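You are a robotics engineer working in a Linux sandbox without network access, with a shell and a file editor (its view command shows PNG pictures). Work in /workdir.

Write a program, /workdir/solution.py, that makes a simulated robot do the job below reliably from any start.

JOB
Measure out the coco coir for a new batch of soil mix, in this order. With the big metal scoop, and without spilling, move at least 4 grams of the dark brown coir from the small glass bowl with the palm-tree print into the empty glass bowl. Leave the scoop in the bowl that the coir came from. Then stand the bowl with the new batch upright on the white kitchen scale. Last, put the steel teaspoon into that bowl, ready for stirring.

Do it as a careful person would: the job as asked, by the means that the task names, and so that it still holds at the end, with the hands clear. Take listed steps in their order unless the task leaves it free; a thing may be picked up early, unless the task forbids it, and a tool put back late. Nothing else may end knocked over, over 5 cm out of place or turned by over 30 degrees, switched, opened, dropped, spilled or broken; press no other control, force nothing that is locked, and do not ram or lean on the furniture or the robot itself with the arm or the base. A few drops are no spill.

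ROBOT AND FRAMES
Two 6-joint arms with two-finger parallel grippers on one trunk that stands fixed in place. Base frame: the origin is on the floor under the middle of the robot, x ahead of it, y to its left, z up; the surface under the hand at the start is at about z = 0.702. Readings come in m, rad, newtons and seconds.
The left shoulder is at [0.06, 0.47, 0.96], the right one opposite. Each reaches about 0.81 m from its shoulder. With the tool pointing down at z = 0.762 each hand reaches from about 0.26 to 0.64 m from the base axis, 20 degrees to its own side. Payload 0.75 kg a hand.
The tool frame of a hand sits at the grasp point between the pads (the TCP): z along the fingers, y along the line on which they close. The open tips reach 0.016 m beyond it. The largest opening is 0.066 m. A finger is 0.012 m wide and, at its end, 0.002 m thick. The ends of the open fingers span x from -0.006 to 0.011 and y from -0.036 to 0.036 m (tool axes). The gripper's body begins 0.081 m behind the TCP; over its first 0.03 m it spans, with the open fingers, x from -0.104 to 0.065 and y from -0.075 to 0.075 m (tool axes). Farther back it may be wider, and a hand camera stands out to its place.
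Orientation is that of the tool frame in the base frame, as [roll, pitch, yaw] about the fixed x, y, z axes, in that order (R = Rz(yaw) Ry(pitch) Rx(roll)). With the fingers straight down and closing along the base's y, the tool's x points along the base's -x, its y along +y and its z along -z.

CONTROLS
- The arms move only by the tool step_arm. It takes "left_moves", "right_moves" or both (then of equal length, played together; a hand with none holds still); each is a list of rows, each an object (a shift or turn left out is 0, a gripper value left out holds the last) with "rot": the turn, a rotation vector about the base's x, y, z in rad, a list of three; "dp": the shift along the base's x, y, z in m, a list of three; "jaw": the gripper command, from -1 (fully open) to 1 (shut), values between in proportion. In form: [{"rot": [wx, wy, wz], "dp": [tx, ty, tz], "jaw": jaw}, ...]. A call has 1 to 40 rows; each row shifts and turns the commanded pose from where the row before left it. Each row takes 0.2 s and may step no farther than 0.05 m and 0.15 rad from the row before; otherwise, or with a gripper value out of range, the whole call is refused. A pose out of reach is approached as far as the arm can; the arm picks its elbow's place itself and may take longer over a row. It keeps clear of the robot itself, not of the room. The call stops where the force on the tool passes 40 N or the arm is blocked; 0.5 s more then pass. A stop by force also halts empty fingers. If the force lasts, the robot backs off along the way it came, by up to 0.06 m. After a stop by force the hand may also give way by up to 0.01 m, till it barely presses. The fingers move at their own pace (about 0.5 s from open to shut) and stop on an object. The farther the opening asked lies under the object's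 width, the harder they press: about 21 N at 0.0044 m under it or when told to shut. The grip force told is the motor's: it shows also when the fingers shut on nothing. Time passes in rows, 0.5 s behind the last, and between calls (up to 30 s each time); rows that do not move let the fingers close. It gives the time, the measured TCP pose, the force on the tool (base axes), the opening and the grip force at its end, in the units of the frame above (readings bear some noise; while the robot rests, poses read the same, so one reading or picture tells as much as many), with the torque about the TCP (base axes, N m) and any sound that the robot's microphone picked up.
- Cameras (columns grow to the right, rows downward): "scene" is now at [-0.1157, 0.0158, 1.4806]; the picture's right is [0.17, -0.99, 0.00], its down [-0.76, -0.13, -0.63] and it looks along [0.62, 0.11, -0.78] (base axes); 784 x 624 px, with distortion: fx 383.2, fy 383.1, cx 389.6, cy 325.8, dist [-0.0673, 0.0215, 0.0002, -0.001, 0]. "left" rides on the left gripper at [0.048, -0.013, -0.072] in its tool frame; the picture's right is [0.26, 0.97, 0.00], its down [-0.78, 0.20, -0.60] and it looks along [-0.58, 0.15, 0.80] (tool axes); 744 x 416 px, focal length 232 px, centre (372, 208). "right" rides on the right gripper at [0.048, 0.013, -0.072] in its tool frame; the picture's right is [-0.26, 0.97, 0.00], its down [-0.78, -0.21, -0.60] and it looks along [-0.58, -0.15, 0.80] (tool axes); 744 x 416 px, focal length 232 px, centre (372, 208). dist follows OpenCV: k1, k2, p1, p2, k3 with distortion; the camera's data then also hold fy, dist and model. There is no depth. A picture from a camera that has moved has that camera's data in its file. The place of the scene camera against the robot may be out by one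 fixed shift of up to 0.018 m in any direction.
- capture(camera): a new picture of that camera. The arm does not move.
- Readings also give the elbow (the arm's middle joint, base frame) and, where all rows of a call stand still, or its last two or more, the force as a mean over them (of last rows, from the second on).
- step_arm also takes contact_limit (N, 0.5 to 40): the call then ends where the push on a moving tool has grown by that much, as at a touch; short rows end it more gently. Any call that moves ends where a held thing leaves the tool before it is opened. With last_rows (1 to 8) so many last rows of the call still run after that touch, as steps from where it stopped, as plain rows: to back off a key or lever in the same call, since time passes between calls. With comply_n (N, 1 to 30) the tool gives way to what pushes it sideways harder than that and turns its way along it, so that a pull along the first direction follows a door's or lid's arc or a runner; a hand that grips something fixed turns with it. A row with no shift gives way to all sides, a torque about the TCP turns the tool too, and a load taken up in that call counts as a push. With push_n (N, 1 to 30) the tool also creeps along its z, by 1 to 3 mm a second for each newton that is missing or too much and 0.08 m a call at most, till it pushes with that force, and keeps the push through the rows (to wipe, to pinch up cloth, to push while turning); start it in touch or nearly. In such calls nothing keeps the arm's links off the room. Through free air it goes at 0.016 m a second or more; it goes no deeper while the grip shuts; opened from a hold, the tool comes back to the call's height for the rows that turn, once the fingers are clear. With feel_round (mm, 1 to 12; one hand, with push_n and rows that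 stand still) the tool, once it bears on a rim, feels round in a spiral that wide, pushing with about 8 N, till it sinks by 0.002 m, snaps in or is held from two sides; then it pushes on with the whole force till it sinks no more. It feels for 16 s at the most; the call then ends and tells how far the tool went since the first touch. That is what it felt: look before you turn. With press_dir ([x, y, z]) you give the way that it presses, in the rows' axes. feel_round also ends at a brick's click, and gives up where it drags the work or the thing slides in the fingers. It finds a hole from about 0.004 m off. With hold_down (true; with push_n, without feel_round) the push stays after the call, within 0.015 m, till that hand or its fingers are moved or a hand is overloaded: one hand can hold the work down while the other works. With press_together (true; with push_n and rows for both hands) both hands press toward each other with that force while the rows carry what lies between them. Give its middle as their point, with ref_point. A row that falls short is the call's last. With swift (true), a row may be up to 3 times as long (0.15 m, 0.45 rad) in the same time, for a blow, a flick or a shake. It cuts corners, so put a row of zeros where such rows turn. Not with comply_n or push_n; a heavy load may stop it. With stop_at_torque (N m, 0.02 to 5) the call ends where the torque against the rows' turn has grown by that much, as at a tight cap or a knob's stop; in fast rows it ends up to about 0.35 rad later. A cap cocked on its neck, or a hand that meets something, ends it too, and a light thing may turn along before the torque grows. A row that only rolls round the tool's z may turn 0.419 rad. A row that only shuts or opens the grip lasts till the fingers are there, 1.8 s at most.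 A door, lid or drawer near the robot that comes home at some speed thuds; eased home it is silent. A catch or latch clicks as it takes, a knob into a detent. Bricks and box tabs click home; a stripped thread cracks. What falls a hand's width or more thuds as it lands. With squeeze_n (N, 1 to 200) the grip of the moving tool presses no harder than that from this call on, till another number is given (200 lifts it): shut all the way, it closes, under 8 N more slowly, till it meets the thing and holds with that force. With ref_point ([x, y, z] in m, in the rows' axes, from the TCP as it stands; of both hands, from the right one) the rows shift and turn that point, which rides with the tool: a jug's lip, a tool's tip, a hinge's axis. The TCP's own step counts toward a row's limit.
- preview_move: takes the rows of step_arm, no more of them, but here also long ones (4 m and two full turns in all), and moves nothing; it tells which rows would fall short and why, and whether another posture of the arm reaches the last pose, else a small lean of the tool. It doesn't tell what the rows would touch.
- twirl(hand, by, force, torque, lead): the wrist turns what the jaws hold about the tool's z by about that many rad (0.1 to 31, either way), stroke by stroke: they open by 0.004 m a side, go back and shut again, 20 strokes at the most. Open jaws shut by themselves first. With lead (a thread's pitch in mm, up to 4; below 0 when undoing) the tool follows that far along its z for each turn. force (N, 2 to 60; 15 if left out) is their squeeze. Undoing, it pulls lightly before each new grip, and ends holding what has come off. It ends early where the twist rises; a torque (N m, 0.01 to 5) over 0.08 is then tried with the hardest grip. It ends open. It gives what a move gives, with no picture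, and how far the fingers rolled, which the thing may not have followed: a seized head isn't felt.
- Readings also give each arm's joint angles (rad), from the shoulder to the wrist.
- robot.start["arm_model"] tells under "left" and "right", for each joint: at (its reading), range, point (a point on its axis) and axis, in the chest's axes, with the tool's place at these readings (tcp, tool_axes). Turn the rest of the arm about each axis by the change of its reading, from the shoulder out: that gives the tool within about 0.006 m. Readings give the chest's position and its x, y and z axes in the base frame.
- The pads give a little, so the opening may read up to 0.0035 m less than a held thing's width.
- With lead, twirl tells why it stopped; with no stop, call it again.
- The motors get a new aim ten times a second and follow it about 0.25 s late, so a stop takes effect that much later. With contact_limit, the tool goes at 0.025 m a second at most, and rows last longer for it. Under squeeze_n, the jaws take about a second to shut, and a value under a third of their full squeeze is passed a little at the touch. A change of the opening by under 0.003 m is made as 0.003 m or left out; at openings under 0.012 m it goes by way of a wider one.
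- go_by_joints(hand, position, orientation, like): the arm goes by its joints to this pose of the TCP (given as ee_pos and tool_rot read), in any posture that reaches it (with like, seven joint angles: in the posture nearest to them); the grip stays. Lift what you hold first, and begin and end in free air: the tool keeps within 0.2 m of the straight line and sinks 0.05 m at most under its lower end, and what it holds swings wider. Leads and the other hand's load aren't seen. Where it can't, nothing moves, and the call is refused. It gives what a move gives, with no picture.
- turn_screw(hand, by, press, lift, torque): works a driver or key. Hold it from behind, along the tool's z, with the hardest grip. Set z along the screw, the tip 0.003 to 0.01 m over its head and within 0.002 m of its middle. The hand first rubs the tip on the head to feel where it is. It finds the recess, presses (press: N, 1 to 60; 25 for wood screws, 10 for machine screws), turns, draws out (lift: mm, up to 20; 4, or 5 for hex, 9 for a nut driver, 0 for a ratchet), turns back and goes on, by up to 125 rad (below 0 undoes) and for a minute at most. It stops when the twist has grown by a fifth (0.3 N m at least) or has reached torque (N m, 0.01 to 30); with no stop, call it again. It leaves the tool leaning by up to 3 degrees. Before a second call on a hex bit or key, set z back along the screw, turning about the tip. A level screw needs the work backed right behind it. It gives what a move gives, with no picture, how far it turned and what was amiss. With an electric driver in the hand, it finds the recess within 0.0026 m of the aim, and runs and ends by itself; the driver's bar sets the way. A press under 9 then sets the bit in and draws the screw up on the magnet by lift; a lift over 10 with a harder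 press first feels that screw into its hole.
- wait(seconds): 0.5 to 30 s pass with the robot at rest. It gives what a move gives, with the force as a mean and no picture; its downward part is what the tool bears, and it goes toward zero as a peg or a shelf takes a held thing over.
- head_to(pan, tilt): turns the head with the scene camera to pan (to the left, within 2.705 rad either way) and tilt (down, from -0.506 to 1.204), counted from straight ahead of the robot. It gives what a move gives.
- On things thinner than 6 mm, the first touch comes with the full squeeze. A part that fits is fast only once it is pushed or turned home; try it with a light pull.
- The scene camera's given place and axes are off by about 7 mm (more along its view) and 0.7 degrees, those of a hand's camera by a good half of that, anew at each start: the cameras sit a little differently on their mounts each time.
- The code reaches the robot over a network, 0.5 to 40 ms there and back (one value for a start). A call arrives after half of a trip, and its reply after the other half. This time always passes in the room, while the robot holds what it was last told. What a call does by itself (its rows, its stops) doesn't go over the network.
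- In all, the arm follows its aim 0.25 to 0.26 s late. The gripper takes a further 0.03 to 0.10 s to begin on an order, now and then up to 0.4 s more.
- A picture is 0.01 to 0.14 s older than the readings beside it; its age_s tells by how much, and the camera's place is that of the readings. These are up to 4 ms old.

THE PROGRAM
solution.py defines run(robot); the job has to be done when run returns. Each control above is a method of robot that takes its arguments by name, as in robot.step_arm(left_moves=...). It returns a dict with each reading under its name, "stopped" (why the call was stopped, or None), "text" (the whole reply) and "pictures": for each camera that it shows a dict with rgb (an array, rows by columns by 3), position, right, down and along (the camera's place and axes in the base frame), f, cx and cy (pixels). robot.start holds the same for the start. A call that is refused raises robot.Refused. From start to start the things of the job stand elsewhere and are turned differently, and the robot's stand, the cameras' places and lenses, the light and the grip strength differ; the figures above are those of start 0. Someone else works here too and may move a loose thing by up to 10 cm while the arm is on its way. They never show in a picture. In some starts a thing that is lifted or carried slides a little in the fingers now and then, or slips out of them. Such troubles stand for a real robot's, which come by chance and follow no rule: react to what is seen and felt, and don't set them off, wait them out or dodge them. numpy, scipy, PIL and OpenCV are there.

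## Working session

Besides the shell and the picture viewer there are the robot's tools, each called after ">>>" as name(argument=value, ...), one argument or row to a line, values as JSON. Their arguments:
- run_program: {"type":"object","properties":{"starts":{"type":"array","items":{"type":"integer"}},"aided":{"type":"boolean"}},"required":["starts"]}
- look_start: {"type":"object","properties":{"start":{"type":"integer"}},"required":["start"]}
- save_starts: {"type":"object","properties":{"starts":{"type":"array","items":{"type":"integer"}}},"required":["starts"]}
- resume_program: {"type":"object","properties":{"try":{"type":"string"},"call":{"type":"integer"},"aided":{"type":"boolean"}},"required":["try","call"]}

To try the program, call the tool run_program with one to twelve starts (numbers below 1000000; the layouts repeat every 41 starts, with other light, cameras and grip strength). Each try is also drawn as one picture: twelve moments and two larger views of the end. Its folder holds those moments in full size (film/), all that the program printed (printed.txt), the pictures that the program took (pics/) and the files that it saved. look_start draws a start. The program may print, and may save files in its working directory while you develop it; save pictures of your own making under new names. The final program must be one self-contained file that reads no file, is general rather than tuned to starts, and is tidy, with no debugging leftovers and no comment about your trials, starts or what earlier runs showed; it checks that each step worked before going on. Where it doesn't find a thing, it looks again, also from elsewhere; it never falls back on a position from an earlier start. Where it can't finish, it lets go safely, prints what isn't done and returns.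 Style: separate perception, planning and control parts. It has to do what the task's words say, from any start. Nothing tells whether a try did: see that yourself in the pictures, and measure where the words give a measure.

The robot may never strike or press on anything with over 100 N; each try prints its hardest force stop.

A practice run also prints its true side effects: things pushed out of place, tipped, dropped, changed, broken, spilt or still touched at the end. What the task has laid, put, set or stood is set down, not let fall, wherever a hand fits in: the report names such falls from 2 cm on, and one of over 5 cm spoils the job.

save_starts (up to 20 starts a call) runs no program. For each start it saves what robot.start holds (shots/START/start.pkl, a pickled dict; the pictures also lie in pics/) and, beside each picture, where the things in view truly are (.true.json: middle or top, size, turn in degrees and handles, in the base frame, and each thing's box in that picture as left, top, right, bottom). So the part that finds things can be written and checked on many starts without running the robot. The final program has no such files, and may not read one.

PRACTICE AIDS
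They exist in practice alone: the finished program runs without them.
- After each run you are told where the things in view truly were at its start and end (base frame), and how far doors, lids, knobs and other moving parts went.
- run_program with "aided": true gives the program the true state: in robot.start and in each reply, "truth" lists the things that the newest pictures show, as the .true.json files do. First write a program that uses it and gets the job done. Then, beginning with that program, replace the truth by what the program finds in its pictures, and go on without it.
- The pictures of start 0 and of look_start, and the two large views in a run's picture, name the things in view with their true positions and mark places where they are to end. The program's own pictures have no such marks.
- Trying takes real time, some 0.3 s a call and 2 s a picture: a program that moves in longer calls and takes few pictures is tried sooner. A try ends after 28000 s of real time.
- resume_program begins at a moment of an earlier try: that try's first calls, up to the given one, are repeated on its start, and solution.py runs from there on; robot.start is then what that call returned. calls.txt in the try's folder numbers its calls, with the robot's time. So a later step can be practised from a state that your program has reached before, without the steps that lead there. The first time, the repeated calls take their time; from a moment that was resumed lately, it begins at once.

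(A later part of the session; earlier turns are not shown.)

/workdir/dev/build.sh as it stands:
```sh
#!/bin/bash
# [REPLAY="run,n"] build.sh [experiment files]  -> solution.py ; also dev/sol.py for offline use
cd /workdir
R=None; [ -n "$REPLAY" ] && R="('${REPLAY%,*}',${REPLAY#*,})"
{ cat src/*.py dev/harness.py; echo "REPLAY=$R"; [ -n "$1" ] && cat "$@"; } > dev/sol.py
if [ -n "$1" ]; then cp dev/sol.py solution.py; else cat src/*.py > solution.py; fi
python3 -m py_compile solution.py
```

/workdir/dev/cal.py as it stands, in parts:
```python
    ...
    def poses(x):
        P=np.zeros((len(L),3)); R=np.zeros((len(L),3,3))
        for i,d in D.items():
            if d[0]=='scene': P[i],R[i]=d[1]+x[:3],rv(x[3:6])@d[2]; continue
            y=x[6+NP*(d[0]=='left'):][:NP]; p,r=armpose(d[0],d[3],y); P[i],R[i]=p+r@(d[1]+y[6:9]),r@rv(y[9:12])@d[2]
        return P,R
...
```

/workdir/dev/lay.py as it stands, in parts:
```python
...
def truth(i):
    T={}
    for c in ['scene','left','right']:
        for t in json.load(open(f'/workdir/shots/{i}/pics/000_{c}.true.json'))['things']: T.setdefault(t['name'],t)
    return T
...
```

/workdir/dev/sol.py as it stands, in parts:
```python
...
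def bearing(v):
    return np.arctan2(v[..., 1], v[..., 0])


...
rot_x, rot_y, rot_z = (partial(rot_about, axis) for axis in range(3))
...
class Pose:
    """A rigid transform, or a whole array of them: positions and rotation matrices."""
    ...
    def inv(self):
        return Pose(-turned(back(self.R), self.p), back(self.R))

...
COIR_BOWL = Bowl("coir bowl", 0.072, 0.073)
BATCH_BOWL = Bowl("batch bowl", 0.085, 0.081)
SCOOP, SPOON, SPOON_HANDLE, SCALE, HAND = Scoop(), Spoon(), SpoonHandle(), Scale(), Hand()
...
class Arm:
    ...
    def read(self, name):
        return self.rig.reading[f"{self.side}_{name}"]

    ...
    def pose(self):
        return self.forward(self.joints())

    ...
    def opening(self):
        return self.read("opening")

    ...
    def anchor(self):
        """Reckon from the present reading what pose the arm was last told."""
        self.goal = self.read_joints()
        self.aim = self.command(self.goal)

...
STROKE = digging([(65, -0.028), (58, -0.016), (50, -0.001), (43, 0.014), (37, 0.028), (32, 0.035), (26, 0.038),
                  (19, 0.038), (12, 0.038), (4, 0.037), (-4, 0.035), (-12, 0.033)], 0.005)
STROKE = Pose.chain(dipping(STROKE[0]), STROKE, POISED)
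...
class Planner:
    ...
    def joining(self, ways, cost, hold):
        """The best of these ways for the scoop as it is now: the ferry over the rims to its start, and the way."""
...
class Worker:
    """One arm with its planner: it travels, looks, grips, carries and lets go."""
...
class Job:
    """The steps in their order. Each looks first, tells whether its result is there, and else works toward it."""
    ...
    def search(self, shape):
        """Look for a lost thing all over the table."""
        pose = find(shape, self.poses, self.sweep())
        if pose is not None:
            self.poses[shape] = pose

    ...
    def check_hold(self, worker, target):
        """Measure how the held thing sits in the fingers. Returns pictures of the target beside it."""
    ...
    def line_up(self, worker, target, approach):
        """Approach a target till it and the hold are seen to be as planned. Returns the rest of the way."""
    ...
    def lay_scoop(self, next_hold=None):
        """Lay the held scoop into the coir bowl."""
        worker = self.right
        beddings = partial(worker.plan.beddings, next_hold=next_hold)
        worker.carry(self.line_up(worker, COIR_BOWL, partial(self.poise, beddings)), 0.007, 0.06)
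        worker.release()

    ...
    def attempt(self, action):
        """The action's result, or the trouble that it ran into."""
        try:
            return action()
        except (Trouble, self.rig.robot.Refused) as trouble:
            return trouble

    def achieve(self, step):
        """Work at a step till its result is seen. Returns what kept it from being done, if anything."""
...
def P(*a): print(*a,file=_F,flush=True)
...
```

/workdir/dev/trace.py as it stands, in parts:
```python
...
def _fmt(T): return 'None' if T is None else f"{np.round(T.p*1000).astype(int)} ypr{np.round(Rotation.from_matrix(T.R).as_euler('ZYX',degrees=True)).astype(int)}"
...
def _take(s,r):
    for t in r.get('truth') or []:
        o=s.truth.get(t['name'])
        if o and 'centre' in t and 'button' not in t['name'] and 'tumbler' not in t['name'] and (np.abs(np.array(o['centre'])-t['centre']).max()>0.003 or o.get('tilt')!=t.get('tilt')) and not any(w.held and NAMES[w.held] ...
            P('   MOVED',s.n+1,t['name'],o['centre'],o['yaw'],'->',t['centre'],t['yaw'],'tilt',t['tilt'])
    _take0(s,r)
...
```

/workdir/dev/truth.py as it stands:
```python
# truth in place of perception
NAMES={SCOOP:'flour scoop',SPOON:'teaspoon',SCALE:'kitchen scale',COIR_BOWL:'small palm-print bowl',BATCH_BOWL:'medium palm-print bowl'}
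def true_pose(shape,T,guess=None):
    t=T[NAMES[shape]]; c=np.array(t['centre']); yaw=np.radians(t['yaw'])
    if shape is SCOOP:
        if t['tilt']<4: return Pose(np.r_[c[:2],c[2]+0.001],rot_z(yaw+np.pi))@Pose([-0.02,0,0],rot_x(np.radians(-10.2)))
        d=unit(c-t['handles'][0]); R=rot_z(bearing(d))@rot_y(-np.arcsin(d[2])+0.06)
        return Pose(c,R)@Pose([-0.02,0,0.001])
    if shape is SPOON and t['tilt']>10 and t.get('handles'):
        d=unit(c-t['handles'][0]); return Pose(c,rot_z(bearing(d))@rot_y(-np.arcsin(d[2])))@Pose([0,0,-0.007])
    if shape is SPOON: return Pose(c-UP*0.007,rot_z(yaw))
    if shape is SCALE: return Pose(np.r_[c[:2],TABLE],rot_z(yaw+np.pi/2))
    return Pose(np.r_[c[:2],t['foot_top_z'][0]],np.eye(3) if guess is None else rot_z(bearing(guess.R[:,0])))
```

```bash
cd /workdir; grep -E "held|in_hand|grasp|->|move_load|grams|TROUBLE|STOP|take|\] fill" runs/041_start415/out.txt | cut -c1-170 | head -60; sed -n 170,200p runs/040_start415/calls.txt | tr '\n' ';'; ls dev
```

```text
[54 v17 t88] fill
[61 v20 t121] take scoop
[61 v20 t121] grasp scoop
   MOVED 70 flour scoop [0.235, -0.21, 0.723] -124.0 -> [0.231, -0.208, 0.724] -123.0 tilt 3
   -> right open 0.0012 planned [ 60 -36  14] ypr[180   0 155] err [-0.403  0.416 -0.208]
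   MOVED 74 flour scoop [0.287, -0.374, 0.726] -60.0 -> [0.29, -0.372, 0.723] -60.0 tilt 23
   MOVED 75 flour scoop [0.29, -0.372, 0.723] -60.0 -> [0.289, -0.372, 0.723] -60.0 tilt 21
[75 v22 t150] fill
[83 v25 t161] take scoop
[83 v25 t161] grasp scoop
   -> right open 0.0164 planned [-19   0   0] ypr[  0 -30 180] err [ 1.985 -0.47   0.252]
[95 v27 t183] move_load
   #9 in_hand scoop v27-30 [ 304 -391  848] ypr[120   3   9] ev 0.66/210 other 0.12/318 moved [-1  0 -2] 3deg 0.6s
   held scoop open 0.0164 F [ 5.  0. -7.] hold [-17  -1   0] ypr[  1 -32 179] ([0.292, -0.372, 0.846], 20)
   #11 in_hand scoop v31-34 [ 433 -271  827] ypr[ 75 -11  -2] ev 0.56/309 other 0.14/351 moved [-1 -1  1] 2deg 0.6s
   held scoop open 0.0164 F [-2. -0.  3.] hold [-17  -1   0] ypr[   0  -31 -179] ([0.439, -0.247, 0.828], 16)
   #13 in_hand scoop v35-38 [ 432 -270  830] ypr[75 -7  0] ev 0.54/284 other 0.16/318 moved [ 0  2 -3] 3deg 0.6s
   held scoop open 0.0164 F [ 5.  1. -8.] hold [-18  -1   1] ypr[   0  -34 -179] ([0.439, -0.247, 0.831], 14)
   #15 in_hand scoop v39-42 [ 370 -103  830] ypr[ 90 -10   1] ev 0.57/304 other 0.16/349 moved [0 1 1] 1deg 0.7s
   held scoop open 0.0164 F [-2. -2.  3.] hold [-19  -1   0] ypr[   0  -34 -180] ([0.37, -0.08, 0.832], 16)
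   #17 in_hand scoop v43-46 [ 367 -106  827] ypr[90 -9  0] ev 0.56/312 other 0.17/377 moved [0 0 0] 1deg 0.6s
   held scoop open 0.0164 F [-2. -1.  2.] hold [-19  -1  -1] ypr[   0  -34 -180] ([0.368, -0.083, 0.828], 15)
[159 v47 t321] fill
[159 v47 t321] grams_in_batch
   grams 4.0084
[163 v49 t326] move_load
   #19 in_hand scoop v49-52 [ 433 -270  832] ypr[75 -9 -2] ev 0.54/313 other 0.16/340 moved [ 0 -1 -1] 2deg 0.6s
   held scoop open 0.0164 F [-2. -1.  0.] hold [-18  -1   0] ypr[  -1  -35 -178] ([0.439, -0.246, 0.833], 15)
   #21 in_hand scoop v53-56 [ 434 -269  833] ypr[ 75 -10  -1] ev 0.54/283 other 0.17/349 moved [0 0 0] 0deg 0.6s
   held scoop open 0.0164 F [-3. -0.  2.] hold [-18  -1   0] ypr[  -1  -35 -178] ([0.44, -0.245, 0.835], 16)
   MOVED 188 small palm-print bowl [0.46, -0.17, 0.738] -90.0 -> [0.461, -0.166, 0.738] -91.0 tilt 0
   #23 in_hand scoop v57-60 [ 430 -264  831] ypr[ 75 -14   0] ev 0.51/309 other 0.15/319 moved [2 7 1] 3deg 0.6s
   held scoop open 0.0152 F [ 6.  1. -8.] hold [-25  -1   3] ypr[   0  -32 -179] ([0.436, -0.24, 0.836], 19)
   #25 in_hand scoop v61-64 [ 368 -104  829] ypr[ 90 -10   1] ev 0.55/316 other 0.19/345 moved [0 1 1] 1deg 0.6s
   held scoop open 0.0152 F [-3. -3.  2.] hold [-26  -1   2] ypr[   0  -32 -179] ([0.369, -0.081, 0.831], 16)
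   #27 in_hand scoop v65-68 [ 365 -104  825] ypr[90 -3  0] ev 0.56/340 other 0.19/368 moved [ 0  4 -4] 7deg 0.7s
   held scoop open 0.0152 F [-2. -0.  3.] hold [-29  -1   1] ypr[   0  -39 -179] ([0.366, -0.081, 0.824], 12)
[227 v69 t459] fill
[227 v69 t459] grams_in_batch
   grams 9.9902
   #29 in_hand scoop v71-74 [ 433 -269  834] ypr[75 -9 -2] ev 0.54/298 other 0.16/357 moved [ 0 -1 -1] 2deg 0.7s
   held scoop open 0.0152 F [-3.  0.  2.] hold [-28  -1   0] ypr[  -2  -40 -178] ([0.439, -0.246, 0.836], 14)
   #31 in_hand scoop v75-78 [ 434 -264  835] ypr[ 75 -11   0] ev 0.53/286 other 0.15/351 moved [0 0 0] 0deg 0.7s
   held scoop open 0.0152 F [-2. -1.  3.] hold [-28  -1   0] ypr[  -1  -40 -178] ([0.44, -0.241, 0.837], 16)
   MOVED 256 flour scoop [0.445, -0.21, 0.792] -104.0 -> [0.445, -0.213, 0.789] -104.0 tilt 34
   MOVED 258 flour scoop [0.446, -0.213, 0.789] -104.0 -> [0.446, -0.213, 0.789] -104.0 tilt 35
   MOVED 266 flour scoop [0.446, -0.213, 0.789] -104.0 -> [0.446, -0.213, 0.789] -103.0 tilt 36
[273 v85 t533] grasp batch bowl
   -> left open 0.0031 planned [21 78 67] ypr[ 165    0 -168] err [-0.367 -1.464  0.814]
   MOVED 286 flour scoop [0.447, -0.213, 0.789] -103.0 -> [0.447, -0.213, 0.789] -103.0 tilt 37
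   #38 in_hand batch bowl v87-90 [368  10 730] ypr[-1 -2  6] ev 0.53/227 other - moved [ -2   2 -10] 6deg 0.3s
   held batch bowl open 0.0027 F [ 5. -5. -9.] hold [21 76 70] ypr[ 167   -1 -162] ([0.368, 0.006, 0.774], 6)
   #40 in_hand batch bowl v91-94 [337 187 761] ypr[-2  0 -1] ev 0.51/238 other - moved [0 0 1] 1deg 0.4s
   held batch bowl open 0.0027 F [ 4. -2. -9.] hold [20 76 70] ypr[ 168    0 -162] ([0.34, 0.188, 0.804], 1)
   MOVED 309 medium palm-print bowl [0.338, 0.19, 0.761] -92.0 -> [0.338, 0.189, 0.76] -92.0 tilt 0
[328 v102 t625] take teaspoon
[328 v102 t625] grasp teaspoon
   TROUBLE 333 the teaspoon isn't where it was
[343 v107 t651] take teaspoon
[343 v107 t651] grasp teaspoon
170 333.4 s step_arm;171 337.1 s step_arm;172 338.1 s wait;173 338.1 s capture;174 338.1 s capture;175 340.6 s step_arm;176 341.6 s wait;177 341.6 s capture;178 346.4 s step_arm;179 347.4 s wait;180 347.4 s capture;181 351.7 s step_arm;182 352.7 s wait;183 352.8 s capture;184 352.8 s capture;185 355.2 s step_arm;186 360.6 s step_arm;187 361.6 s wait;188 361.6 s capture;189 366.4 s step_arm;190 367.4 s wait;191 367.4 s capture;192 371.7 s step_arm;193 372.7 s wait;194 372.7 s capture;195 372.7 s capture;196 374.2 s step_arm;197 375.2 s wait;198 380.3 s step_arm;199 388.8 s step_arm;200 391.1 s step_arm;__pycache__
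a1.py
build.sh
c1.py
cal.py
cal2.py
calls.py
common.py
d1.py
d2.py
d3.py
d4.py
design.py
disp.py
disp2.py
disp3.py
display.png
drops.py
dry.py
dryall.sh
dummy.py
e1.py
e2.py
e3.py
e4.py
e5.py
e6.py
ed.py
final_039_040.py
fitm.py
fitm0.py
fr.py
g1.py
g2.py
g3.py
g4.py
g5.py
g6.py
g7.py
harness.py
harness_old.py
holds.pkl
jl.py
lay.py
lib.py
mont.py
p1.py
p2.py
p3.py
p4.py
p5.py
p6.py
pl.py
rp.py
s1.py
s2.py
s3.py
sfm.py
sol.py
src_0500
src_0815
src_0830
src_1130
src_1320
src_1430
src_1715
stub.py
summ.py
t0.py
t1.py
t2.py
t3.py
t4.py
t5.py
t6.py
t7.py
t8.py
t9.py
trace.py
track.pkl
truth.py
v1.py
v2.py
v3.py
v4.py
v5.py
vv.py
w1.py
w10.py
w11.py
w12.py
w13.py
w14.py
w15.py
w2.py
w3.py
w4.py
w5.py
w6.py
w7.py
w8.py
w9.py
x1.py
x2.py
x3.py
x4.py
x4o.py
x5.py
x6.py
x7.py
z1.py
```

```bash
cd /workdir; cat > dev/slip.py <<'E'
# scenario: calibration from a logged run of the same start, then go on from a resumed moment with the scoop in hand
_work=Job.work
def _slip_work(job):
    rob=job.rig.robot; job.achieve(job.survey); rob.queue.clear()
    job.rig.reading=rob._r.start; rob._take(job.rig.reading); P('RESUMED',job.rig.reading.get('text','')[:600])
    for arm in job.rig.arms.values(): arm.anchor()
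    w=job.right; w.held=SCOOP; w.hold=Pose([-0.019,-0.001,0],Rotation.from_euler('ZYX',[-1,-35,-178],degrees=True).as_matrix())
    w.meant_hold=Pose([-0.019,0,0],Rotation.from_euler('ZYX',[0,-30,180],degrees=True).as_matrix())
    job.poses[SCOOP]=w.arm.pose()@w.hold.inv(); job.loads=1
    w.origin=job.poses[COIR_BOWL]@Pose(R=rot_z(np.radians(75)-bearing(job.poses[COIR_BOWL].R[:,0])))@STROKE[10]
    P('believed',_fmt(job.poses[SCOOP]),'open',w.arm.opening())
    SCENE(job,w)
def SCENE(job,w):
    job.check_hold(w,BATCH_BOWL); P('TRUE',job.rig.robot.truth['flour scoop'])
    for f in (w.plan.pours,w.plan.beddings):
        ways,cost=f(w.hold); P(f.__name__,np.sort(cost)[:4])
        try:
            ferry,way=w.plan.joining(ways,cost,w.hold); P('ferry',[_fmt(ferry[k]) for k in range(ferry.shape[0])])
        except Trouble as e: P(e)
Job.work=_slip_work
E
REPLAY=041_start415,54 dev/build.sh dev/truth.py dev/trace.py dev/slip.py
```

```text
(no output)
```

>>> resume_program(
  try="040_start415",
  call=200,
  aided=true,
)

```text
start 415: the program ran to its end; ended at 426 s after 10 calls; force stops 0; side effects: scoop is still touched; picture: runs/042_start415/film.png
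truly, at the start (base frame, m): flour scoop middle [0.235, -0.21, 0.723], turned -124.0 degrees; small palm-print bowl middle [0.46, -0.17, 0.738], turned -90.0 degrees; medium palm-print bowl middle [0.37, 0.0, 0.742], turned -90.0 degrees; kitchen scale pan top [0.338, 0.19, 0.72], turned -90.0 degrees; teaspoon middle [0.578, 0.045, 0.709], turned 21.0 degrees; small nursery pot middle [0.495, -0.37, 0.744], turned -90.0 degrees; kitchen scale tare button middle [0.234, 0.135, 0.721], slid to -0.0 (shut 0.0, open 0.002); kitchen scale middle [0.32, 0.19, 0.711], turned -90.0 degrees; potted climbing plant middle [0.69, -0.32, 0.815], turned -90.0 degrees
truly, at the end (base frame, m): flour scoop middle [0.418, -0.241, 0.813], turned -119.0 degrees; small palm-print bowl middle [0.46, -0.17, 0.738], turned -90.0 degrees; medium palm-print bowl middle [0.37, 0.0, 0.742], turned -90.0 degrees; kitchen scale pan top [0.338, 0.19, 0.72], turned -90.0 degrees; teaspoon middle [0.578, 0.045, 0.709], turned 21.0 degrees; small nursery pot middle [0.495, -0.37, 0.744], turned -90.0 degrees; potted climbing plant middle [0.69, -0.32, 0.815], turned -90.0 degrees; plain glass tumbler middle [0.515, 0.375, 0.745], turned -20.0 degrees; wooden spoon middle [0.25, -0.65, 0.71], turned -90.0 degrees
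truly, parts that move: kitchen scale tare button slides from 0 (shut) to 2 (open) mm: -0 at the start, -0 to -0 on the way, -0 at the end
```

```bash
cd /workdir; sed -n '/RESUMED/,$p' runs/042_start415/out.txt | cut -c1-900
```

```text
RESUMED clock: 391.1
left_ee_pos: [0.3322, 0.5084, 1.0747]
left_tool_rot: [-3.131, 0.105, -3.031]
left_contact_force: [5.2, 1.7, 0.9]
left_ft_torque: [-0.06, 0.03, 0.01]
left_opening: 0.0659
left_gripper_force: 0.1
left_joint angles: [-0.15, -0.346, 0.0, 1.88, 0.014, 1.504, -0.042]
left_elbow: [0.0151, 0.4631, 1.2621]
right_ee_pos: [0.4035, -0.2975, 0.8237]
right_tool_rot: [-2.917, -1.068, 0.731]
right_contact_force: [7.8, 3.2, -13.8]
right_ft_torque: [0.28, -0.14, -0.03]
right_opening: 0.0156
right_gripper_force: 32.7
right_joint angles: [0.103, 0.424, 0.0, 2.484, 2.14, 0.944, 0.346]
right_elbow: [0.
believed [ 403 -267  833] ypr[ 59 -28   0] open 0.0156
[54 v17 t391] check_hold batch bowl
   #5 in_hand scoop v17-20 [ 407 -262  823] ypr[62 27  0] ev 0.37/335 other 0.15/250 moved [  4   8 -31] 55deg 0.7s
   held scoop open 0.0156 F [ 1.  0. -7.] hold [-24   0  -9] ypr[-96 -89 -85] ([0.418, -0.241, 0.813], 34)
TRUE {'name': 'flour scoop', 'centre': [0.418, -0.241, 0.813], 'size': [0.219, 0.075, 0.041], 'yaw': -119.0, 'tilt': 34, 'foot_top_z': [0.731, 0.894], 'handles': [[0.394, -0.289, 0.85]]}
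pours [1.407 1.429 2.649   inf]
ferry ['[ 407 -262  880] ypr[62 27  0]', '[ 409 -225  908] ypr[75 14  0]', '[ 386 -186  882] ypr[75  0  0]', '[ 363 -144  847] ypr[75  0  0]', '[ 353 -102  823] ypr[82 10 -9]']
beddings [1.765 4.786 6.046 6.536]
ferry ['[ 407 -262  880] ypr[62 27  0]', '[ 408 -257  861] ypr[60 22  0]']
peak MB 365 cpu 23
```

```bash
cd /workdir; cat > dev/h1.py <<'E'
import glob,re,numpy as np
from scipy.spatial.transform import Rotation as R
def nums(s): return [float(x) for x in re.findall(r'-?\d+\.?\d*',s)]
for f in sorted(glob.glob('/workdir/runs/*/out.txt')):
    if int(f.split('/')[-2][:3])<22: continue
    meant=None; line=[]; last=''
    for l in open(f):
        if re.search(r'\] grasp',l): last=l.split('grasp')[1].strip()
        m=re.search(r'-> right open (\S+) planned \[(.*?)\] ypr\[(.*?)\]',l)
        if m and last=='scoop':
            p=nums(m[2]); meant=R.from_euler('ZYX',nums(m[3]),degrees=True); line.append('|%s'%('W' if p[0]>0 else 'N%d'%nums(m[3])[1]))
        m=re.search(r'held scoop open (\S+) F.*?hold \[(.*?)\] ypr\[(.*?)\]',l)
        if m and meant is not None:
            h=R.from_euler('ZYX',nums(m[3]),degrees=True); d=(h*meant.inv()).as_rotvec(degrees=True)
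            line.append('%d(%d)'%(d[1],nums(m[2])[0]-p[0]))
        if 'move_load' in l: line.append('L')
        if 'STOPPED' in l and last=='scoop': line.append('STOP')
    v=[abs(float(x.split('(')[0])) for x in line if '(' in x]
    if v and (max(v)>13 or 'STOP' in line): print(f.split('/')[-2],' '.join(line))
    elif v: print(f.split('/')[-2][:3]+f.split('start')[1][:-8].rjust(4)+':%d'%max(v),end=' ') if 0 else None
    if v: globals().setdefault('A',[]).append(max(v))
print(len(A),np.percentile(A,[50,75,90,95]))
E
python3 dev/h1.py
```

```text
022_start11 |N0 L 0(-2) -29(-5) L L L L L L L L L L L -33(-4)
022_start18 |N-10 L -13(-2) -14(-2) |N19 L -14(0) -14(0) -23(-3) -20(-4)
029_start11 |N0 L -2(-2) -16(-4) -26(-4) -28(-3) -32(-5) -33(-5) L -34(-6) -34(-5) -34(-4) -34(-5) -40(-6) L -40(-5) -41(-5) -40(-6) |N-10 L -1(0) 0(-1) -12(-8) -11(-9) -12(-10) -14(-9) -15(-9)
029_start12 |W |N19 L -4(1) -4(0) -12(0) -10(0) -11(-2) L -14(-1) -15(-1) -14(0) -15(-2) -17(-2) L -19(-2) -19(-2) -20(-1) -20(-1) -20(-2) -21(-3) -22(-3)
029_start33 |W |N0 L -25(-5) -29(-7) -31(-6) -30(-6) -30(-6) L -32(-6) -32(-7) -32(-6) -31(-7) -31(-7) L -32(-6) -33(-7) -33(-6) -33(-6) -33(-7) -33(-6) -34(-7)
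029_start40 |W |N34 L -1(-1) -1(-2) 0(-3) 0(-2) -3(-5) L -2(-4) -3(-4) -18(-5) -18(-5) L L L L L L L L L
029_start5 |W |N-30 L -6(1) -5(1) -48(-2) -51(-3) STOP L -52(-2) -52(-2) -57(-1) |N-30 L -1(1) -3(1) -14(-5) -50(-7) -53(-10) -53(-11) L -53(-11) -53(-12) -53(-11) |N-30 L -2(1) -3(2) -4(2) -4(1) -44(-2) -48(-9) -49(-11)
030_start54 |N0 L -2(-4) -3(-4) -6(-3) -5(-2) -6(-3) L -8(-4) -9(-4) -11(-3) -11(-3) -12(-2) L -14(-4) -15(-3) -19(-3) -20(-4) -21(-3) L -23(-2) -24(-3) -24(-2) -23(-3) -23(-4) -25(-2) -25(-3)
030_start60 |N-20 L -3(1) -4(1) L -53(-11) -52(-6) -49(-4) |N-30 L 0(0) 0(1) -2(2) -3(1) -2(1) L -3(2) -3(1) -2(-5) -4(-6) -11(-10) -10(-10) -11(-9)
030_start64 |N10 L -15(-2) -16(-1) -16(0) -18(-1) -18(-1) L -19(-1) -19(-1) -22(-1) -25(-3) -25(-3) -26(-3) -26(-4)
030_start65 |N10 L -3(0) -4(-4) -20(-5) -20(-1) -21(-3) L -23(-4) -22(-4) -20(-5) -22(-4) -23(-4) -22(-4) -23(-5)
032_start32 |W |N-10 L 0(1) -1(0) -9(-3) -8(-4) -9(-5) L -12(-4) -13(-4) -21(-3) -20(-4) -20(-5) L -25(-4) -26(-4) -27(-5) |N-10 L 1(0) -1(-1) -2(-1) -1(0) -1(-1) -3(-1) -3(-1)
032_start39 |W |N0 L 1(-2) 0(-3) -15(-3) -15(-5) -16(-5) L -18(-4) -21(-4) -27(-4) -27(-5) -28(-5) -30(-4) -31(-4)
033_start101 |N-20 L 0(-1) -6(-2) -10(-2) -28(-11) -39(-13) -38(-13) STOP |N-38 L -4(-10) -14(-8) -13(-9) -15(-9) -15(-9) -16(-9) -15(-10) -15(-9)
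033_start59 |N-10 L 0(1) -2(-1) -3(1) -3(0) -7(-1) L -9(-2) -10(-2) -18(-1) -17(-1) -20(-6) -22(-6) -21(-6)
033_start67 |W |N29 L -3(-2) -6(-1) -16(-1) -14(-3) -15(-3) -16(-4) -18(-4)
034_start83 |N0 |N-10 L 0(0) -1(-1) -3(0) -1(-1) -6(-1) L -8(-1) -9(-1) -10(-1) -9(-2) -9(-6) -14(-7) -14(-7)
034_start85 |N0 L 1(-5) 0(-5) -8(-4) -8(-5) -10(-6) L -10(-5) -12(-5) -12(-4) -12(-5) -14(-7) -14(-6) -16(-6)
034_start89 |N0 L -2(-5) -5(-5) -10(-5) -22(-5) -22(-5) -25(-7) -28(-6) -28(-6)
034_start90 |N29 L -12(-2) -12(-1) -12(-2) -12(-1) -13(-2) L -13(-1) -13(-1) -13(-2) -14(-1) -14(-2) -16(0) -16(0)
038_start293 |N0 L -2(-5) -5(-7) -20(-6) -18(-5) -18(-5) L -21(-5) -21(-5) -22(-4) -20(-5) -20(-5) -22(-4) -22(-5)
038_start301 |N0 L 0(-4) -1(-5) -12(-10) -14(-11) -15(-16) -38(-16) -39(-16)
038_start306 |N-20 L -1(1) -1(1) -2(1) -3(1) -5(-4) L -5(-5) -4(-4) -5(-4) -6(-4) -7(-5) L -11(-6) -12(-6) -11(-6) -22(-8) -22(-8) -26(-10) -27(-10) -28(-10)
038_start311 |N10 L -2(0) -4(-2) -20(-4) -20(-2) -23(-3) -23(-2) -26(-3)
57 [12.  23.  33.4 39.4]
```

```bash
cd /workdir; for r in 033_start101 029_start5 030_start60; do echo == $r; grep -E "held scoop|grasp|-> right|move_load|grams|TROUBLE|STOP|release|MOVED.*scoop|leave" runs/$r/out.txt | cut -c1-150 | head -34; done
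```

```text
== 033_start101
[61 v20 t129] grasp scoop
   -> right open 0.0165 planned [-17   0   0] ypr[  0 -20 180] err [ 2.502 -0.574 -1.224]
[73 v22 t155] move_load
   held scoop open 0.016 F [ 3.  3. -7.] hold [-18  -2   4] ypr[  -7  -19 -159] ([0.296, -0.268, 0.831], 2)
   held scoop open 0.0156 F [-1. -3.  1.] hold [-19   0   9] ypr[   1  -27 -179] ([0.401, -0.111, 0.814], 30)
   held scoop open 0.0155 F [-2. -0.  3.] hold [-19  -1  11] ypr[  -1  -30 -177] ([0.439, -0.247, 0.825], 14)
   held scoop open 0.0146 F [ 4.  0. -5.] hold [-28  -2  12] ypr[  -3  -48 -175] ([0.438, -0.246, 0.818], 14)
   held scoop open 0.0146 F [-1. -0.  2.] hold [-30  -2  10] ypr[  -3  -59 -176] ([0.364, -0.084, 0.819], 13)
   held scoop open 0.0146 F [-1. -0.  4.] hold [-30  -2  10] ypr[  -2  -58 -177] ([0.366, -0.085, 0.828], 16)
STOPPED 150 stopped in row 32 (right hand): the held thing left the tool; the commanded pose is now the measured one
   TROUBLE 150 the right arm stopped: stopped in row 32 (right hand): the held thing left the tool; the commanded pose is now the measured one
[160 v49 t351] grasp scoop
   TROUBLE 166 the scoop isn't where it was
[174 v54 t382] grasp scoop
   MOVED 184 flour scoop [0.388, -0.039, 0.772] -57.0 -> [0.388, -0.036, 0.772] -54.0 tilt 27
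   -> right open 0.016 planned [-20   0   0] ypr[ -12  -38 -161] err [-4.215 -5.081  1.165]
[186 v56 t407] move_load
   held scoop open 0.0156 F [ 7.  6. -4.] hold [-30  -2   2] ypr[ -20  -41 -154] ([0.39, -0.036, 0.89], 33)
   held scoop open 0.0151 F [-2.  1.  3.] hold [-28   0  -3] ypr[ -37  -45 -136] ([0.418, -0.243, 0.823], 1)
   held scoop open 0.015 F [-2.  2.  2.] hold [-29  -1  -3] ypr[ -37  -44 -134] ([0.46, -0.251, 0.828], 15)
   held scoop open 0.0148 F [ 4. -0. -7.] hold [-29   0  -3] ypr[ -40  -44 -129] ([0.459, -0.253, 0.831], 13)
   held scoop open 0.0148 F [-2. -2.  3.] hold [-29   0  -5] ypr[ -40  -45 -131] ([0.344, -0.078, 0.83], 16)
   held scoop open 0.0146 F [0. 0. 1.] hold [-29   0  -6] ypr[ -41  -45 -131] ([0.344, -0.079, 0.826], 15)
[266 v80 t614] grams_in_batch
   grams 7.371099999999999
[270 v82 t619] leave_scoop
   held scoop open 0.0146 F [-1.  0.  1.] hold [-30   0  -5] ypr[ -41  -44 -130] ([0.421, -0.241, 0.834], 15)
   held scoop open 0.0146 F [-2. -0.  3.] hold [-29  -1  -5] ypr[ -41  -44 -130] ([0.421, -0.24, 0.834], 16)
[294 v90 t672] release
   MOVED 295 flour scoop [0.439, -0.214, 0.793] -118.0 -> [0.437, -0.216, 0.79] -118.0 tilt 31
[296 v90 t674] leave_scoop
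   MOVED 297 flour scoop [0.437, -0.216, 0.79] -118.0 -> [0.437, -0.216, 0.789] -118.0 tilt 32
[311 v96 t695] grasp batch bowl
   MOVED 322 flour scoop [0.437, -0.215, 0.789] -118.0 -> [0.437, -0.215, 0.789] -118.0 tilt 33
== 029_start5
[61 v20 t123] grasp scoop
   MOVED 70 flour scoop [0.235, -0.21, 0.723] -124.0 -> [0.231, -0.209, 0.722] -123.0 tilt 4
   -> right open 0.0017 planned [ 60 -36  14] ypr[180   0 155] err [ 0.154  2.163 -1.445]
[73 v22 t150] release
   MOVED 74 flour scoop [0.288, -0.373, 0.724] -60.0 -> [0.285, -0.374, 0.723] -60.0 tilt 2
   MOVED 75 flour scoop [0.285, -0.374, 0.723] -60.0 -> [0.286, -0.374, 0.723] -60.0 tilt 0
[83 v25 t163] grasp scoop
   MOVED 94 flour scoop [0.285, -0.373, 0.723] -60.0 -> [0.286, -0.371, 0.723] -59.0 tilt 1
   -> right open 0.0168 planned [-19   0   0] ypr[  0 -30 180] err [ 4.219 -2.317 -1.03 ]
[95 v27 t185] move_load
   held scoop open 0.0167 F [ 3.  0. -7.] hold [-18   0   0] ypr[  1 -36 177] ([0.293, -0.368, 0.842], 6)
   held scoop open 0.0167 F [-2. -1.  2.] hold [-18   0  -1] ypr[   0  -36 -179] ([0.44, -0.247, 0.828], 14)
   held scoop open 0.011 F [ 3. -1. -8.] hold [-21  -1 -12] ypr[ 15 -78 165] ([0.441, -0.245, 0.816], 39)
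   held scoop open 0.011 F [-2. -3.  8.] hold [-22  -1 -16] ypr[ 20 -81 160] ([0.35, -0.08, 0.833], 13)
STOPPED 149 stopped in row 27 (right hand): the force on the tool passed its limit at 40 N (the readings are from after the stop); the commanded pose 
   TROUBLE 149 the right arm stopped: stopped in row 27 (right hand): the force on the tool passed its limit at 40 N (the readings are from after the 
[149 v43 t309] move_load
   held scoop open 0.0106 F [-0.  1.  0.] hold [-21  -1 -17] ypr[ 12 -82 168] ([0.353, -0.083, 0.835], 10)
   held scoop open 0.0106 F [1. 2. 1.] hold [-21  -1 -17] ypr[ 12 -82 168] ([0.352, -0.084, 0.835], 10)
   held scoop open 0.0102 F [ 4.  1. -7.] hold [-20   0 -19] ypr[  -6  -87 -175] ([0.441, -0.252, 0.849], 30)
[183 v55 t387] release
   MOVED 184 flour scoop [0.446, -0.218, 0.792] -106.0 -> [0.444, -0.219, 0.79] -106.0 tilt 33
   MOVED 185 flour scoop [0.444, -0.219, 0.79] -106.0 -> [0.444, -0.22, 0.79] -106.0 tilt 34
[185 v55 t389] grams_in_batch
   grams 5.5379499999999995
   MOVED 191 flour scoop [0.445, -0.22, 0.79] -106.0 -> [0.445, -0.22, 0.79] -106.0 tilt 35
[197 v60 t404] grasp scoop
   MOVED 198 flour scoop [0.445, -0.22, 0.79] -106.0 -> [0.445, -0.22, 0.79] -106.0 tilt 36
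   -> right open 0.0166 planned [-19   0   0] ypr[  0 -30 180] err [ 2.528 -1.284  0.482]
[209 v62 t426] move_load
   held scoop open 0.0166 F [ 4.  3. -4.] hold [-18  -1   1] ypr[   0  -31 -180] ([0.449, -0.22, 0.912], 36)
   held scoop open 0.0166 F [-1. -0.  1.] hold [-18   0  -2] ypr[  -1  -33 -178] ([0.435, -0.251, 0.827], 15)
   held scoop open 0.015 F [ 3. -0. -8.] hold [-24  -1  -2] ypr[  -1  -44 -178] ([0.444, -0.236, 0.827], 12)
   held scoop open 0.0128 F [-3. -2.  3.] hold [-26   1  -9] ypr[  -1  -80 -178] ([0.373, -0.074, 0.813], 29)
== 030_start60
[61 v20 t121] grasp scoop
   MOVED 72 flour scoop [0.236, -0.233, 0.723] 45.0 -> [0.235, -0.232, 0.723] 45.0 tilt 1
   -> right open 0.0166 planned [-17   0   0] ypr[  0 -20 180] err [ 2.386 -0.559 -1.314]
[73 v22 t143] move_load
   held scoop open 0.0166 F [ 4.  3. -8.] hold [-16   1  -3] ypr[  -6  -23 -172] ([0.234, -0.232, 0.753], 1)
   held scoop open 0.0166 F [ 2.  1. -4.] hold [-16   1  -3] ypr[  -5  -24 -173] ([0.234, -0.232, 0.754], 1)
   TROUBLE 93 the right arm finds no free way
[95 v30 t187] move_load
   held scoop open 0.0103 F [ 3.  2. -4.] hold [-28  -3 -18] ypr[ 40 -68 137] ([0.231, -0.223, 0.812], 52)
   held scoop open 0.0101 F [ 2.  0. -2.] hold [-23  -8 -14] ypr[ 64 -54 115] ([0.231, -0.223, 0.813], 52)
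   held scoop open 0.0095 F [-1. -0.  2.] hold [-21 -10 -15] ypr[ 61 -51 117] ([0.413, -0.244, 0.849], 26)
[139 v46 t297] release
   MOVED 140 flour scoop [0.436, -0.213, 0.791] -120.0 -> [0.436, -0.215, 0.789] -118.0 tilt 33
[149 v49 t310] grasp scoop
   -> right open 0.0164 planned [-19   0   0] ypr[  0 -30 180] err [ 1.746  1.627 -0.606]
[161 v51 t331] move_load
   held scoop open 0.0164 F [ 5.  4. -5.] hold [-19  -1   0] ypr[  -1  -29 -178] ([0.432, -0.212, 0.91], 33)
   held scoop open 0.0164 F [-1.  1.  1.] hold [-18  -1  -2] ypr[  -1  -30 -177] ([0.435, -0.253, 0.826], 15)
   held scoop open 0.0164 F [ 3. -0. -6.] hold [-17  -1  -3] ypr[  -1  -32 -177] ([0.438, -0.251, 0.832], 15)
   held scoop open 0.0164 F [-4. -3.  3.] hold [-18  -1  -4] ypr[  -1  -33 -177] ([0.372, -0.083, 0.829], 16)
   held scoop open 0.0164 F [-1. -0.  2.] hold [-18  -1  -4] ypr[  -1  -32 -177] ([0.369, -0.085, 0.827], 16)
[228 v71 t499] grams_in_batch
   grams 5.24975
[232 v73 t504] move_load
   held scoop open 0.0164 F [-3. -1.  1.] hold [-17   0  -4] ypr[  -2  -33 -176] ([0.439, -0.248, 0.832], 16)
   held scoop open 0.0164 F [ 5.  1. -6.] hold [-18  -1  -2] ypr[  -1  -33 -177] ([0.416, -0.24, 0.834], 17)
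   held scoop open 0.0155 F [ 6.  1. -8.] hold [-24  -1   0] ypr[   0  -33 -178] ([0.423, -0.235, 0.832], 16)
   held scoop open 0.0155 F [-4. -3.  2.] hold [-25  -1  -1] ypr[  -1  -34 -177] ([0.373, -0.081, 0.831], 15)
   held scoop open 0.0151 F [-2. -1.  3.] hold [-29  -1  -3] ypr[  -1  -41 -178] ([0.37, -0.079, 0.824], 13)
[296 v93 t655] grams_in_batch
   grams 7.9205499999999995
[300 v95 t660] leave_scoop
   held scoop open 0.0151 F [-1. -1.  2.] hold [-29  -1  -2] ypr[  -2  -40 -177] ([0.416, -0.243, 0.824], 15)
   held scoop open 0.0151 F [-3. -2.  2.] hold [-28  -1  -1] ypr[  -1  -41 -178] ([0.421, -0.236, 0.827], 15)
```

```bash
cd /workdir; cat > dev/h2.py <<'E'
import glob,re,numpy as np,collections
from scipy.spatial.transform import Rotation as R
def nums(s): return [float(x) for x in re.findall(r'-?\d+\.?\d*',s)]
T=collections.defaultdict(list)
for f in sorted(glob.glob('/workdir/runs/*/out.txt')):
    if int(f.split('/')[-2][:3])<29 or '042' in f: continue
    meant=None; last=''; cur=None
    for l in open(f):
        if re.search(r'\] grasp',l): last=l.split('grasp')[1].strip()
        m=re.search(r'-> right open (\S+) planned \[(.*?)\] ypr\[(.*?)\]',l)
        if m and last=='scoop':
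            p=nums(m[2]); meant=R.from_euler('ZYX',nums(m[3]),degrees=True); cur=None
            if p[0]<0:
                M=meant.as_matrix(); lean=round(np.degrees(np.arcsin(M[0,2]))/10)*10; flip=M[0,0]>0; roll=round(np.degrees(np.arctan2(M[1,2],-M[2,2]))/15)*15
                cur=[f.split('/')[-2].replace('_start',':'),roll,0,0,1.0,0]; T[(flip,lean)].append(cur)
        m=re.search(r'held scoop open (\S+) F.*?hold \[(.*?)\] ypr\[(.*?)\]',l)
        if m and cur is not None:
            h=R.from_euler('ZYX',nums(m[3]),degrees=True); d=(h*meant.inv()).as_rotvec(degrees=True)
            cur[2]=max(cur[2],int(abs(d[1]))); cur[3]=min(cur[3],int(nums(m[2])[0]-p[0])); cur[4]=min(cur[4],float(m[1])); cur[5]+=1
for k in sorted(T): print(k,' '.join(f"{c[0]}[r{c[1]} d{c[2]} s{c[3]} o{c[4]*1000:.0f}]" for c in T[k] if c[5]>2))
E
python3 dev/h2.py
```

```text
(np.False_, 0) 
(np.False_, 10) 030:64[r15 d26 s-4 o15] 030:65[r0 d23 s-5 o13] 038:311[r0 d26 s-4 o14]
(np.False_, 20) 029:12[r15 d22 s-3 o14] 029:15[r30 d1 s-3 o16] 029:21[r15 d7 s-1 o15] 030:58[r0 d9 s-7 o16] 032:27[r15 d9 s-2 o16] 033:53[r15 d13 s-3 o14] 033:77[r15 d5 s0 o17] 034:91[r15 d7 s-1 o17]
(np.False_, 30) 033:43[r30 d8 s-9 o15] 033:67[r15 d18 s-4 o16] 034:90[r15 d16 s-2 o16] 034:92[r30 d2 s-4 o16]
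(np.False_, 40) 029:40[r30 d18 s-5 o16] 033:78[r15 d8 s-6 o16] 038:297[r15 d13 s-3 o15]
(np.True_, 0) 029:11[r0 d41 s-6 o13] 029:33[r15 d34 s-7 o15] 030:54[r15 d25 s-4 o15] 032:39[r15 d31 s-5 o16] 034:85[r15 d16 s-7 o15] 034:88[r15 d11 s-6 o14] 034:89[r15 d28 s-7 o13] 038:293[r15 d22 s-7 o14] 038:301[r0 d39 s-16 o15]
(np.True_, 10) 029:11[r0 d15 s-10 o16] 029:30[r15 d13 s-6 o13] 032:31[r15 d10 s0 o16] 032:32[r15 d27 s-5 o16] 032:32[r15 d3 s-1 o14] 032:35[r15 d5 s-1 o15] 032:70[r0 d6 s-2 o17] 033:59[r15 d22 s-6 o12] 034:83[r0 d14 s-7 o16] 038:288[r0 d8 s-2 o16] 038:316[r0 d13 s-4 o16] 038:322[r15 d5 s-1 o15]
(np.True_, 20) 030:60[r0 d53 s-11 o10] 033:101[r0 d39 s-13 o15] 034:86[r0 d6 s0 o16] 038:306[r0 d28 s-10 o15]
(np.True_, 30) 029:5[r0 d57 s-3 o10] 029:5[r0 d53 s-12 o13] 029:5[r0 d49 s-11 o13] 030:60[r0 d11 s-10 o15] 030:61[r0 d6 s0 o16] 030:66[r0 d4 s0 o17] 032:38[r0 d6 s0 o16] 041:408[r0 d12 s-10 o16] 041:415[r0 d10 s-10 o15]
(np.True_, 40) 033:101[r15 d16 s-10 o15]
```

```bash
cd /workdir; cat > solution.py <<'E'
def run(robot):
    s=robot.start
    print(s.get('stopped')); print('\n'.join(l for l in s['text'].split('\n') if not l.startswith('left') and 'truth' not in l)[:1500])
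E
```

```text
(no output)
```

>>> resume_program(
  try="040_start415",
  call=211,
)

```text
start 415: the program ran to its end; ended at 415 s after 0 calls; force stops 0; side effects: spilled 8 ml or g; scoop is still touched; something was spilt; picture: runs/043_start415/film.png
truly, at the start (base frame, m): flour scoop middle [0.235, -0.21, 0.723], turned -124.0 degrees; small palm-print bowl middle [0.46, -0.17, 0.738], turned -90.0 degrees; medium palm-print bowl middle [0.37, 0.0, 0.742], turned -90.0 degrees; kitchen scale pan top [0.338, 0.19, 0.72], turned -90.0 degrees; teaspoon middle [0.578, 0.045, 0.709], turned 21.0 degrees; small nursery pot middle [0.495, -0.37, 0.744], turned -90.0 degrees; kitchen scale tare button middle [0.234, 0.135, 0.721], slid to -0.0 (shut 0.0, open 0.002); kitchen scale middle [0.32, 0.19, 0.711], turned -90.0 degrees; potted climbing plant middle [0.69, -0.32, 0.815], turned -90.0 degrees
truly, at the end (base frame, m): flour scoop middle [0.35, -0.11, 0.823], turned -106.0 degrees; small palm-print bowl middle [0.456, -0.176, 0.738], turned -98.0 degrees; medium palm-print bowl middle [0.37, 0.0, 0.742], turned -90.0 degrees; kitchen scale pan top [0.338, 0.19, 0.72], turned -90.0 degrees; teaspoon middle [0.578, 0.045, 0.709], turned 21.0 degrees; small nursery pot middle [0.495, -0.37, 0.744], turned -90.0 degrees; kitchen scale tare button middle [0.234, 0.135, 0.721], slid to -0.0 (shut 0.0, open 0.002); kitchen scale middle [0.32, 0.19, 0.711], turned -90.0 degrees; potted climbing plant middle [0.69, -0.32, 0.815], turned -90.0 degrees; plain glass tumbler middle [0.515, 0.375, 0.745], turned -20.0 degrees
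truly, parts that move: kitchen scale tare button slides from 0 (shut) to 2 (open) mm: -0 at the start, -0 to -0 on the way, -0 at the end
None
clock: 414.9
right_ee_pos: [0.3577, -0.1536, 0.8411]
right_tool_rot: [-1.467, -1.469, -0.454]
right_contact_force: [-3.4, -2.6, 9.2]
right_ft_torque: [-0.49, 0.22, 0.03]
right_opening: 0.0156
right_gripper_force: 32.7
right_joint angles: [0.511, 0.752, 0.0, 2.34, 2.433, 1.546, 0.131]
right_elbow: [0.277, -0.348, 1.1381]
right joints allow a turn about the tool's z of: [2.793, -3.142]
chest position: [0.0001, 0.0, 0.9602]
chest axes: [[1.0, 0.0, 0.0], [0.0, 1.0, 0.0], [0.0, 0.0, 1.0]]
head pan, tilt: [-0.002, 0.85]
```

```bash
cd /workdir; dev/build.sh; cmp solution.py dev/final_039_040.py && echo restored
```

```text
restored
```

```bash
cd /workdir; cat > dev/slip2.py <<'E'
def SCENE(job,w):
    def rest():
        try:
            pour=job.line_up(w,BATCH_BOWL,partial(job.poise,w.plan.pours)); P('lined up')
        except NoWay as e:
            P('NoWay',e); job.lay_scoop(w.meant_hold)
    P('outcome',job.attempt(rest)); P('TRUE',job.rig.robot.truth['flour scoop'])
_carry=Worker.carry
def _carry2(s,poses,*a):
    P('   carry',s.rig.robot.n,[_fmt(poses[k]) for k in range(poses.shape[0])] if poses.shape else _fmt(poses)); _carry(s,poses,*a); P('   carried; open',s.arm.opening(),'F',np.round(s.arm.read('contact_force')))
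Worker.carry=_carry2
E
REPLAY=041_start415,54 dev/build.sh dev/truth.py dev/trace.py dev/slip.py dev/slip2.py
```

```text
(no output)
```

>>> resume_program(
  try="040_start415",
  call=200,
  aided=true,
)

```text
start 415: the program ran to its end; ended at 437 s after 11 calls; force stops 0; side effects: coir bowl tipped; spilled 5 ml or g; coir bowl was pushed out of place; something was spilt; picture: runs/044_start415/film.png
truly, at the start (base frame, m): flour scoop middle [0.235, -0.21, 0.723], turned -124.0 degrees; small palm-print bowl middle [0.46, -0.17, 0.738], turned -90.0 degrees; medium palm-print bowl middle [0.37, 0.0, 0.742], turned -90.0 degrees; kitchen scale pan top [0.338, 0.19, 0.72], turned -90.0 degrees; teaspoon middle [0.578, 0.045, 0.709], turned 21.0 degrees; small nursery pot middle [0.495, -0.37, 0.744], turned -90.0 degrees; kitchen scale tare button middle [0.234, 0.135, 0.721], slid to -0.0 (shut 0.0, open 0.002); kitchen scale middle [0.32, 0.19, 0.711], turned -90.0 degrees; potted climbing plant middle [0.69, -0.32, 0.815], turned -90.0 degrees
truly, at the end (base frame, m): flour scoop middle [0.302, -0.133, 0.726], turned -158.0 degrees; small palm-print bowl middle [0.418, -0.138, 0.755], turned -103.0 degrees; medium palm-print bowl middle [0.37, 0.0, 0.742], turned -90.0 degrees; kitchen scale pan top [0.338, 0.19, 0.72], turned -90.0 degrees; teaspoon middle [0.578, 0.045, 0.709], turned 21.0 degrees; small nursery pot middle [0.495, -0.37, 0.744], turned -90.0 degrees; kitchen scale tare button middle [0.234, 0.135, 0.721], slid to -0.0 (shut 0.0, open 0.002); potted climbing plant middle [0.69, -0.32, 0.815], turned -90.0 degrees; kitchen scale middle [0.32, 0.19, 0.711], turned -90.0 degrees; plain glass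 tumbler middle [0.515, 0.375, 0.745], turned -20.0 degrees
truly, parts that move: kitchen scale tare button slides from 0 (shut) to 2 (open) mm: -0 at the start, -0 to -0 on the way, -0 at the end
T: 65 the right arm stopped: stopped in row 37 (right hand): the held thing
```

```bash
cd /workdir; dev/build.sh; sed -n '/^believed/,$p' runs/044_start415/out.txt | cut -c1-420
```

```text
believed [ 403 -267  833] ypr[ 59 -28   0] open 0.0156
[54 v17 t391] check_hold batch bowl
   #5 in_hand scoop v17-20 [ 408 -259  823] ypr[62 28  1] ev 0.40/339 other 0.15/275 moved [  5  10 -31] 56deg 0.6s
   held scoop open 0.0156 F [ 2.  1. -6.] hold [-26   0 -10] ypr[-135  -88  -46] ([0.418, -0.241, 0.813], 34)
   #6 locate batch bowl v17-20 [368   0 701] ypr[0 0 0] ev 0.48/325 other 0.08/246 moved [0 0 0] 0deg 0.2s
   carry 64 ['[ 408 -259  882] ypr[62 28  1]', '[ 410 -225  908] ypr[75 14  0]', '[ 386 -187  882] ypr[75  0  0]', '[ 363 -144  847] ypr[75  0  0]', '[ 353 -102  823] ypr[82 10 -9]']
   MOVED 65 small palm-print bowl [0.46, -0.17, 0.738] -90.0 -> [0.418, -0.138, 0.755] -103.0 tilt 61
STOPPED 65 stopped in row 37 (right hand): the held thing left the tool; the commanded pose is now the measured one
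   TROUBLE 65 the right arm stopped: stopped in row 37 (right hand): the held thing left the tool; the commanded pose is now the measured one
outcome the right arm stopped: stopped in row 37 (right hand): the held thing left the tool; the commanded pose is now the measured one
TRUE {'name': 'flour scoop', 'centre': [0.302, -0.133, 0.726], 'size': [0.219, 0.075, 0.041], 'yaw': -158.0, 'tilt': 11, 'foot_top_z': [0.684, 0.768], 'handles': [[0.243, -0.159, 0.718]]}
peak MB 365 cpu 25
```

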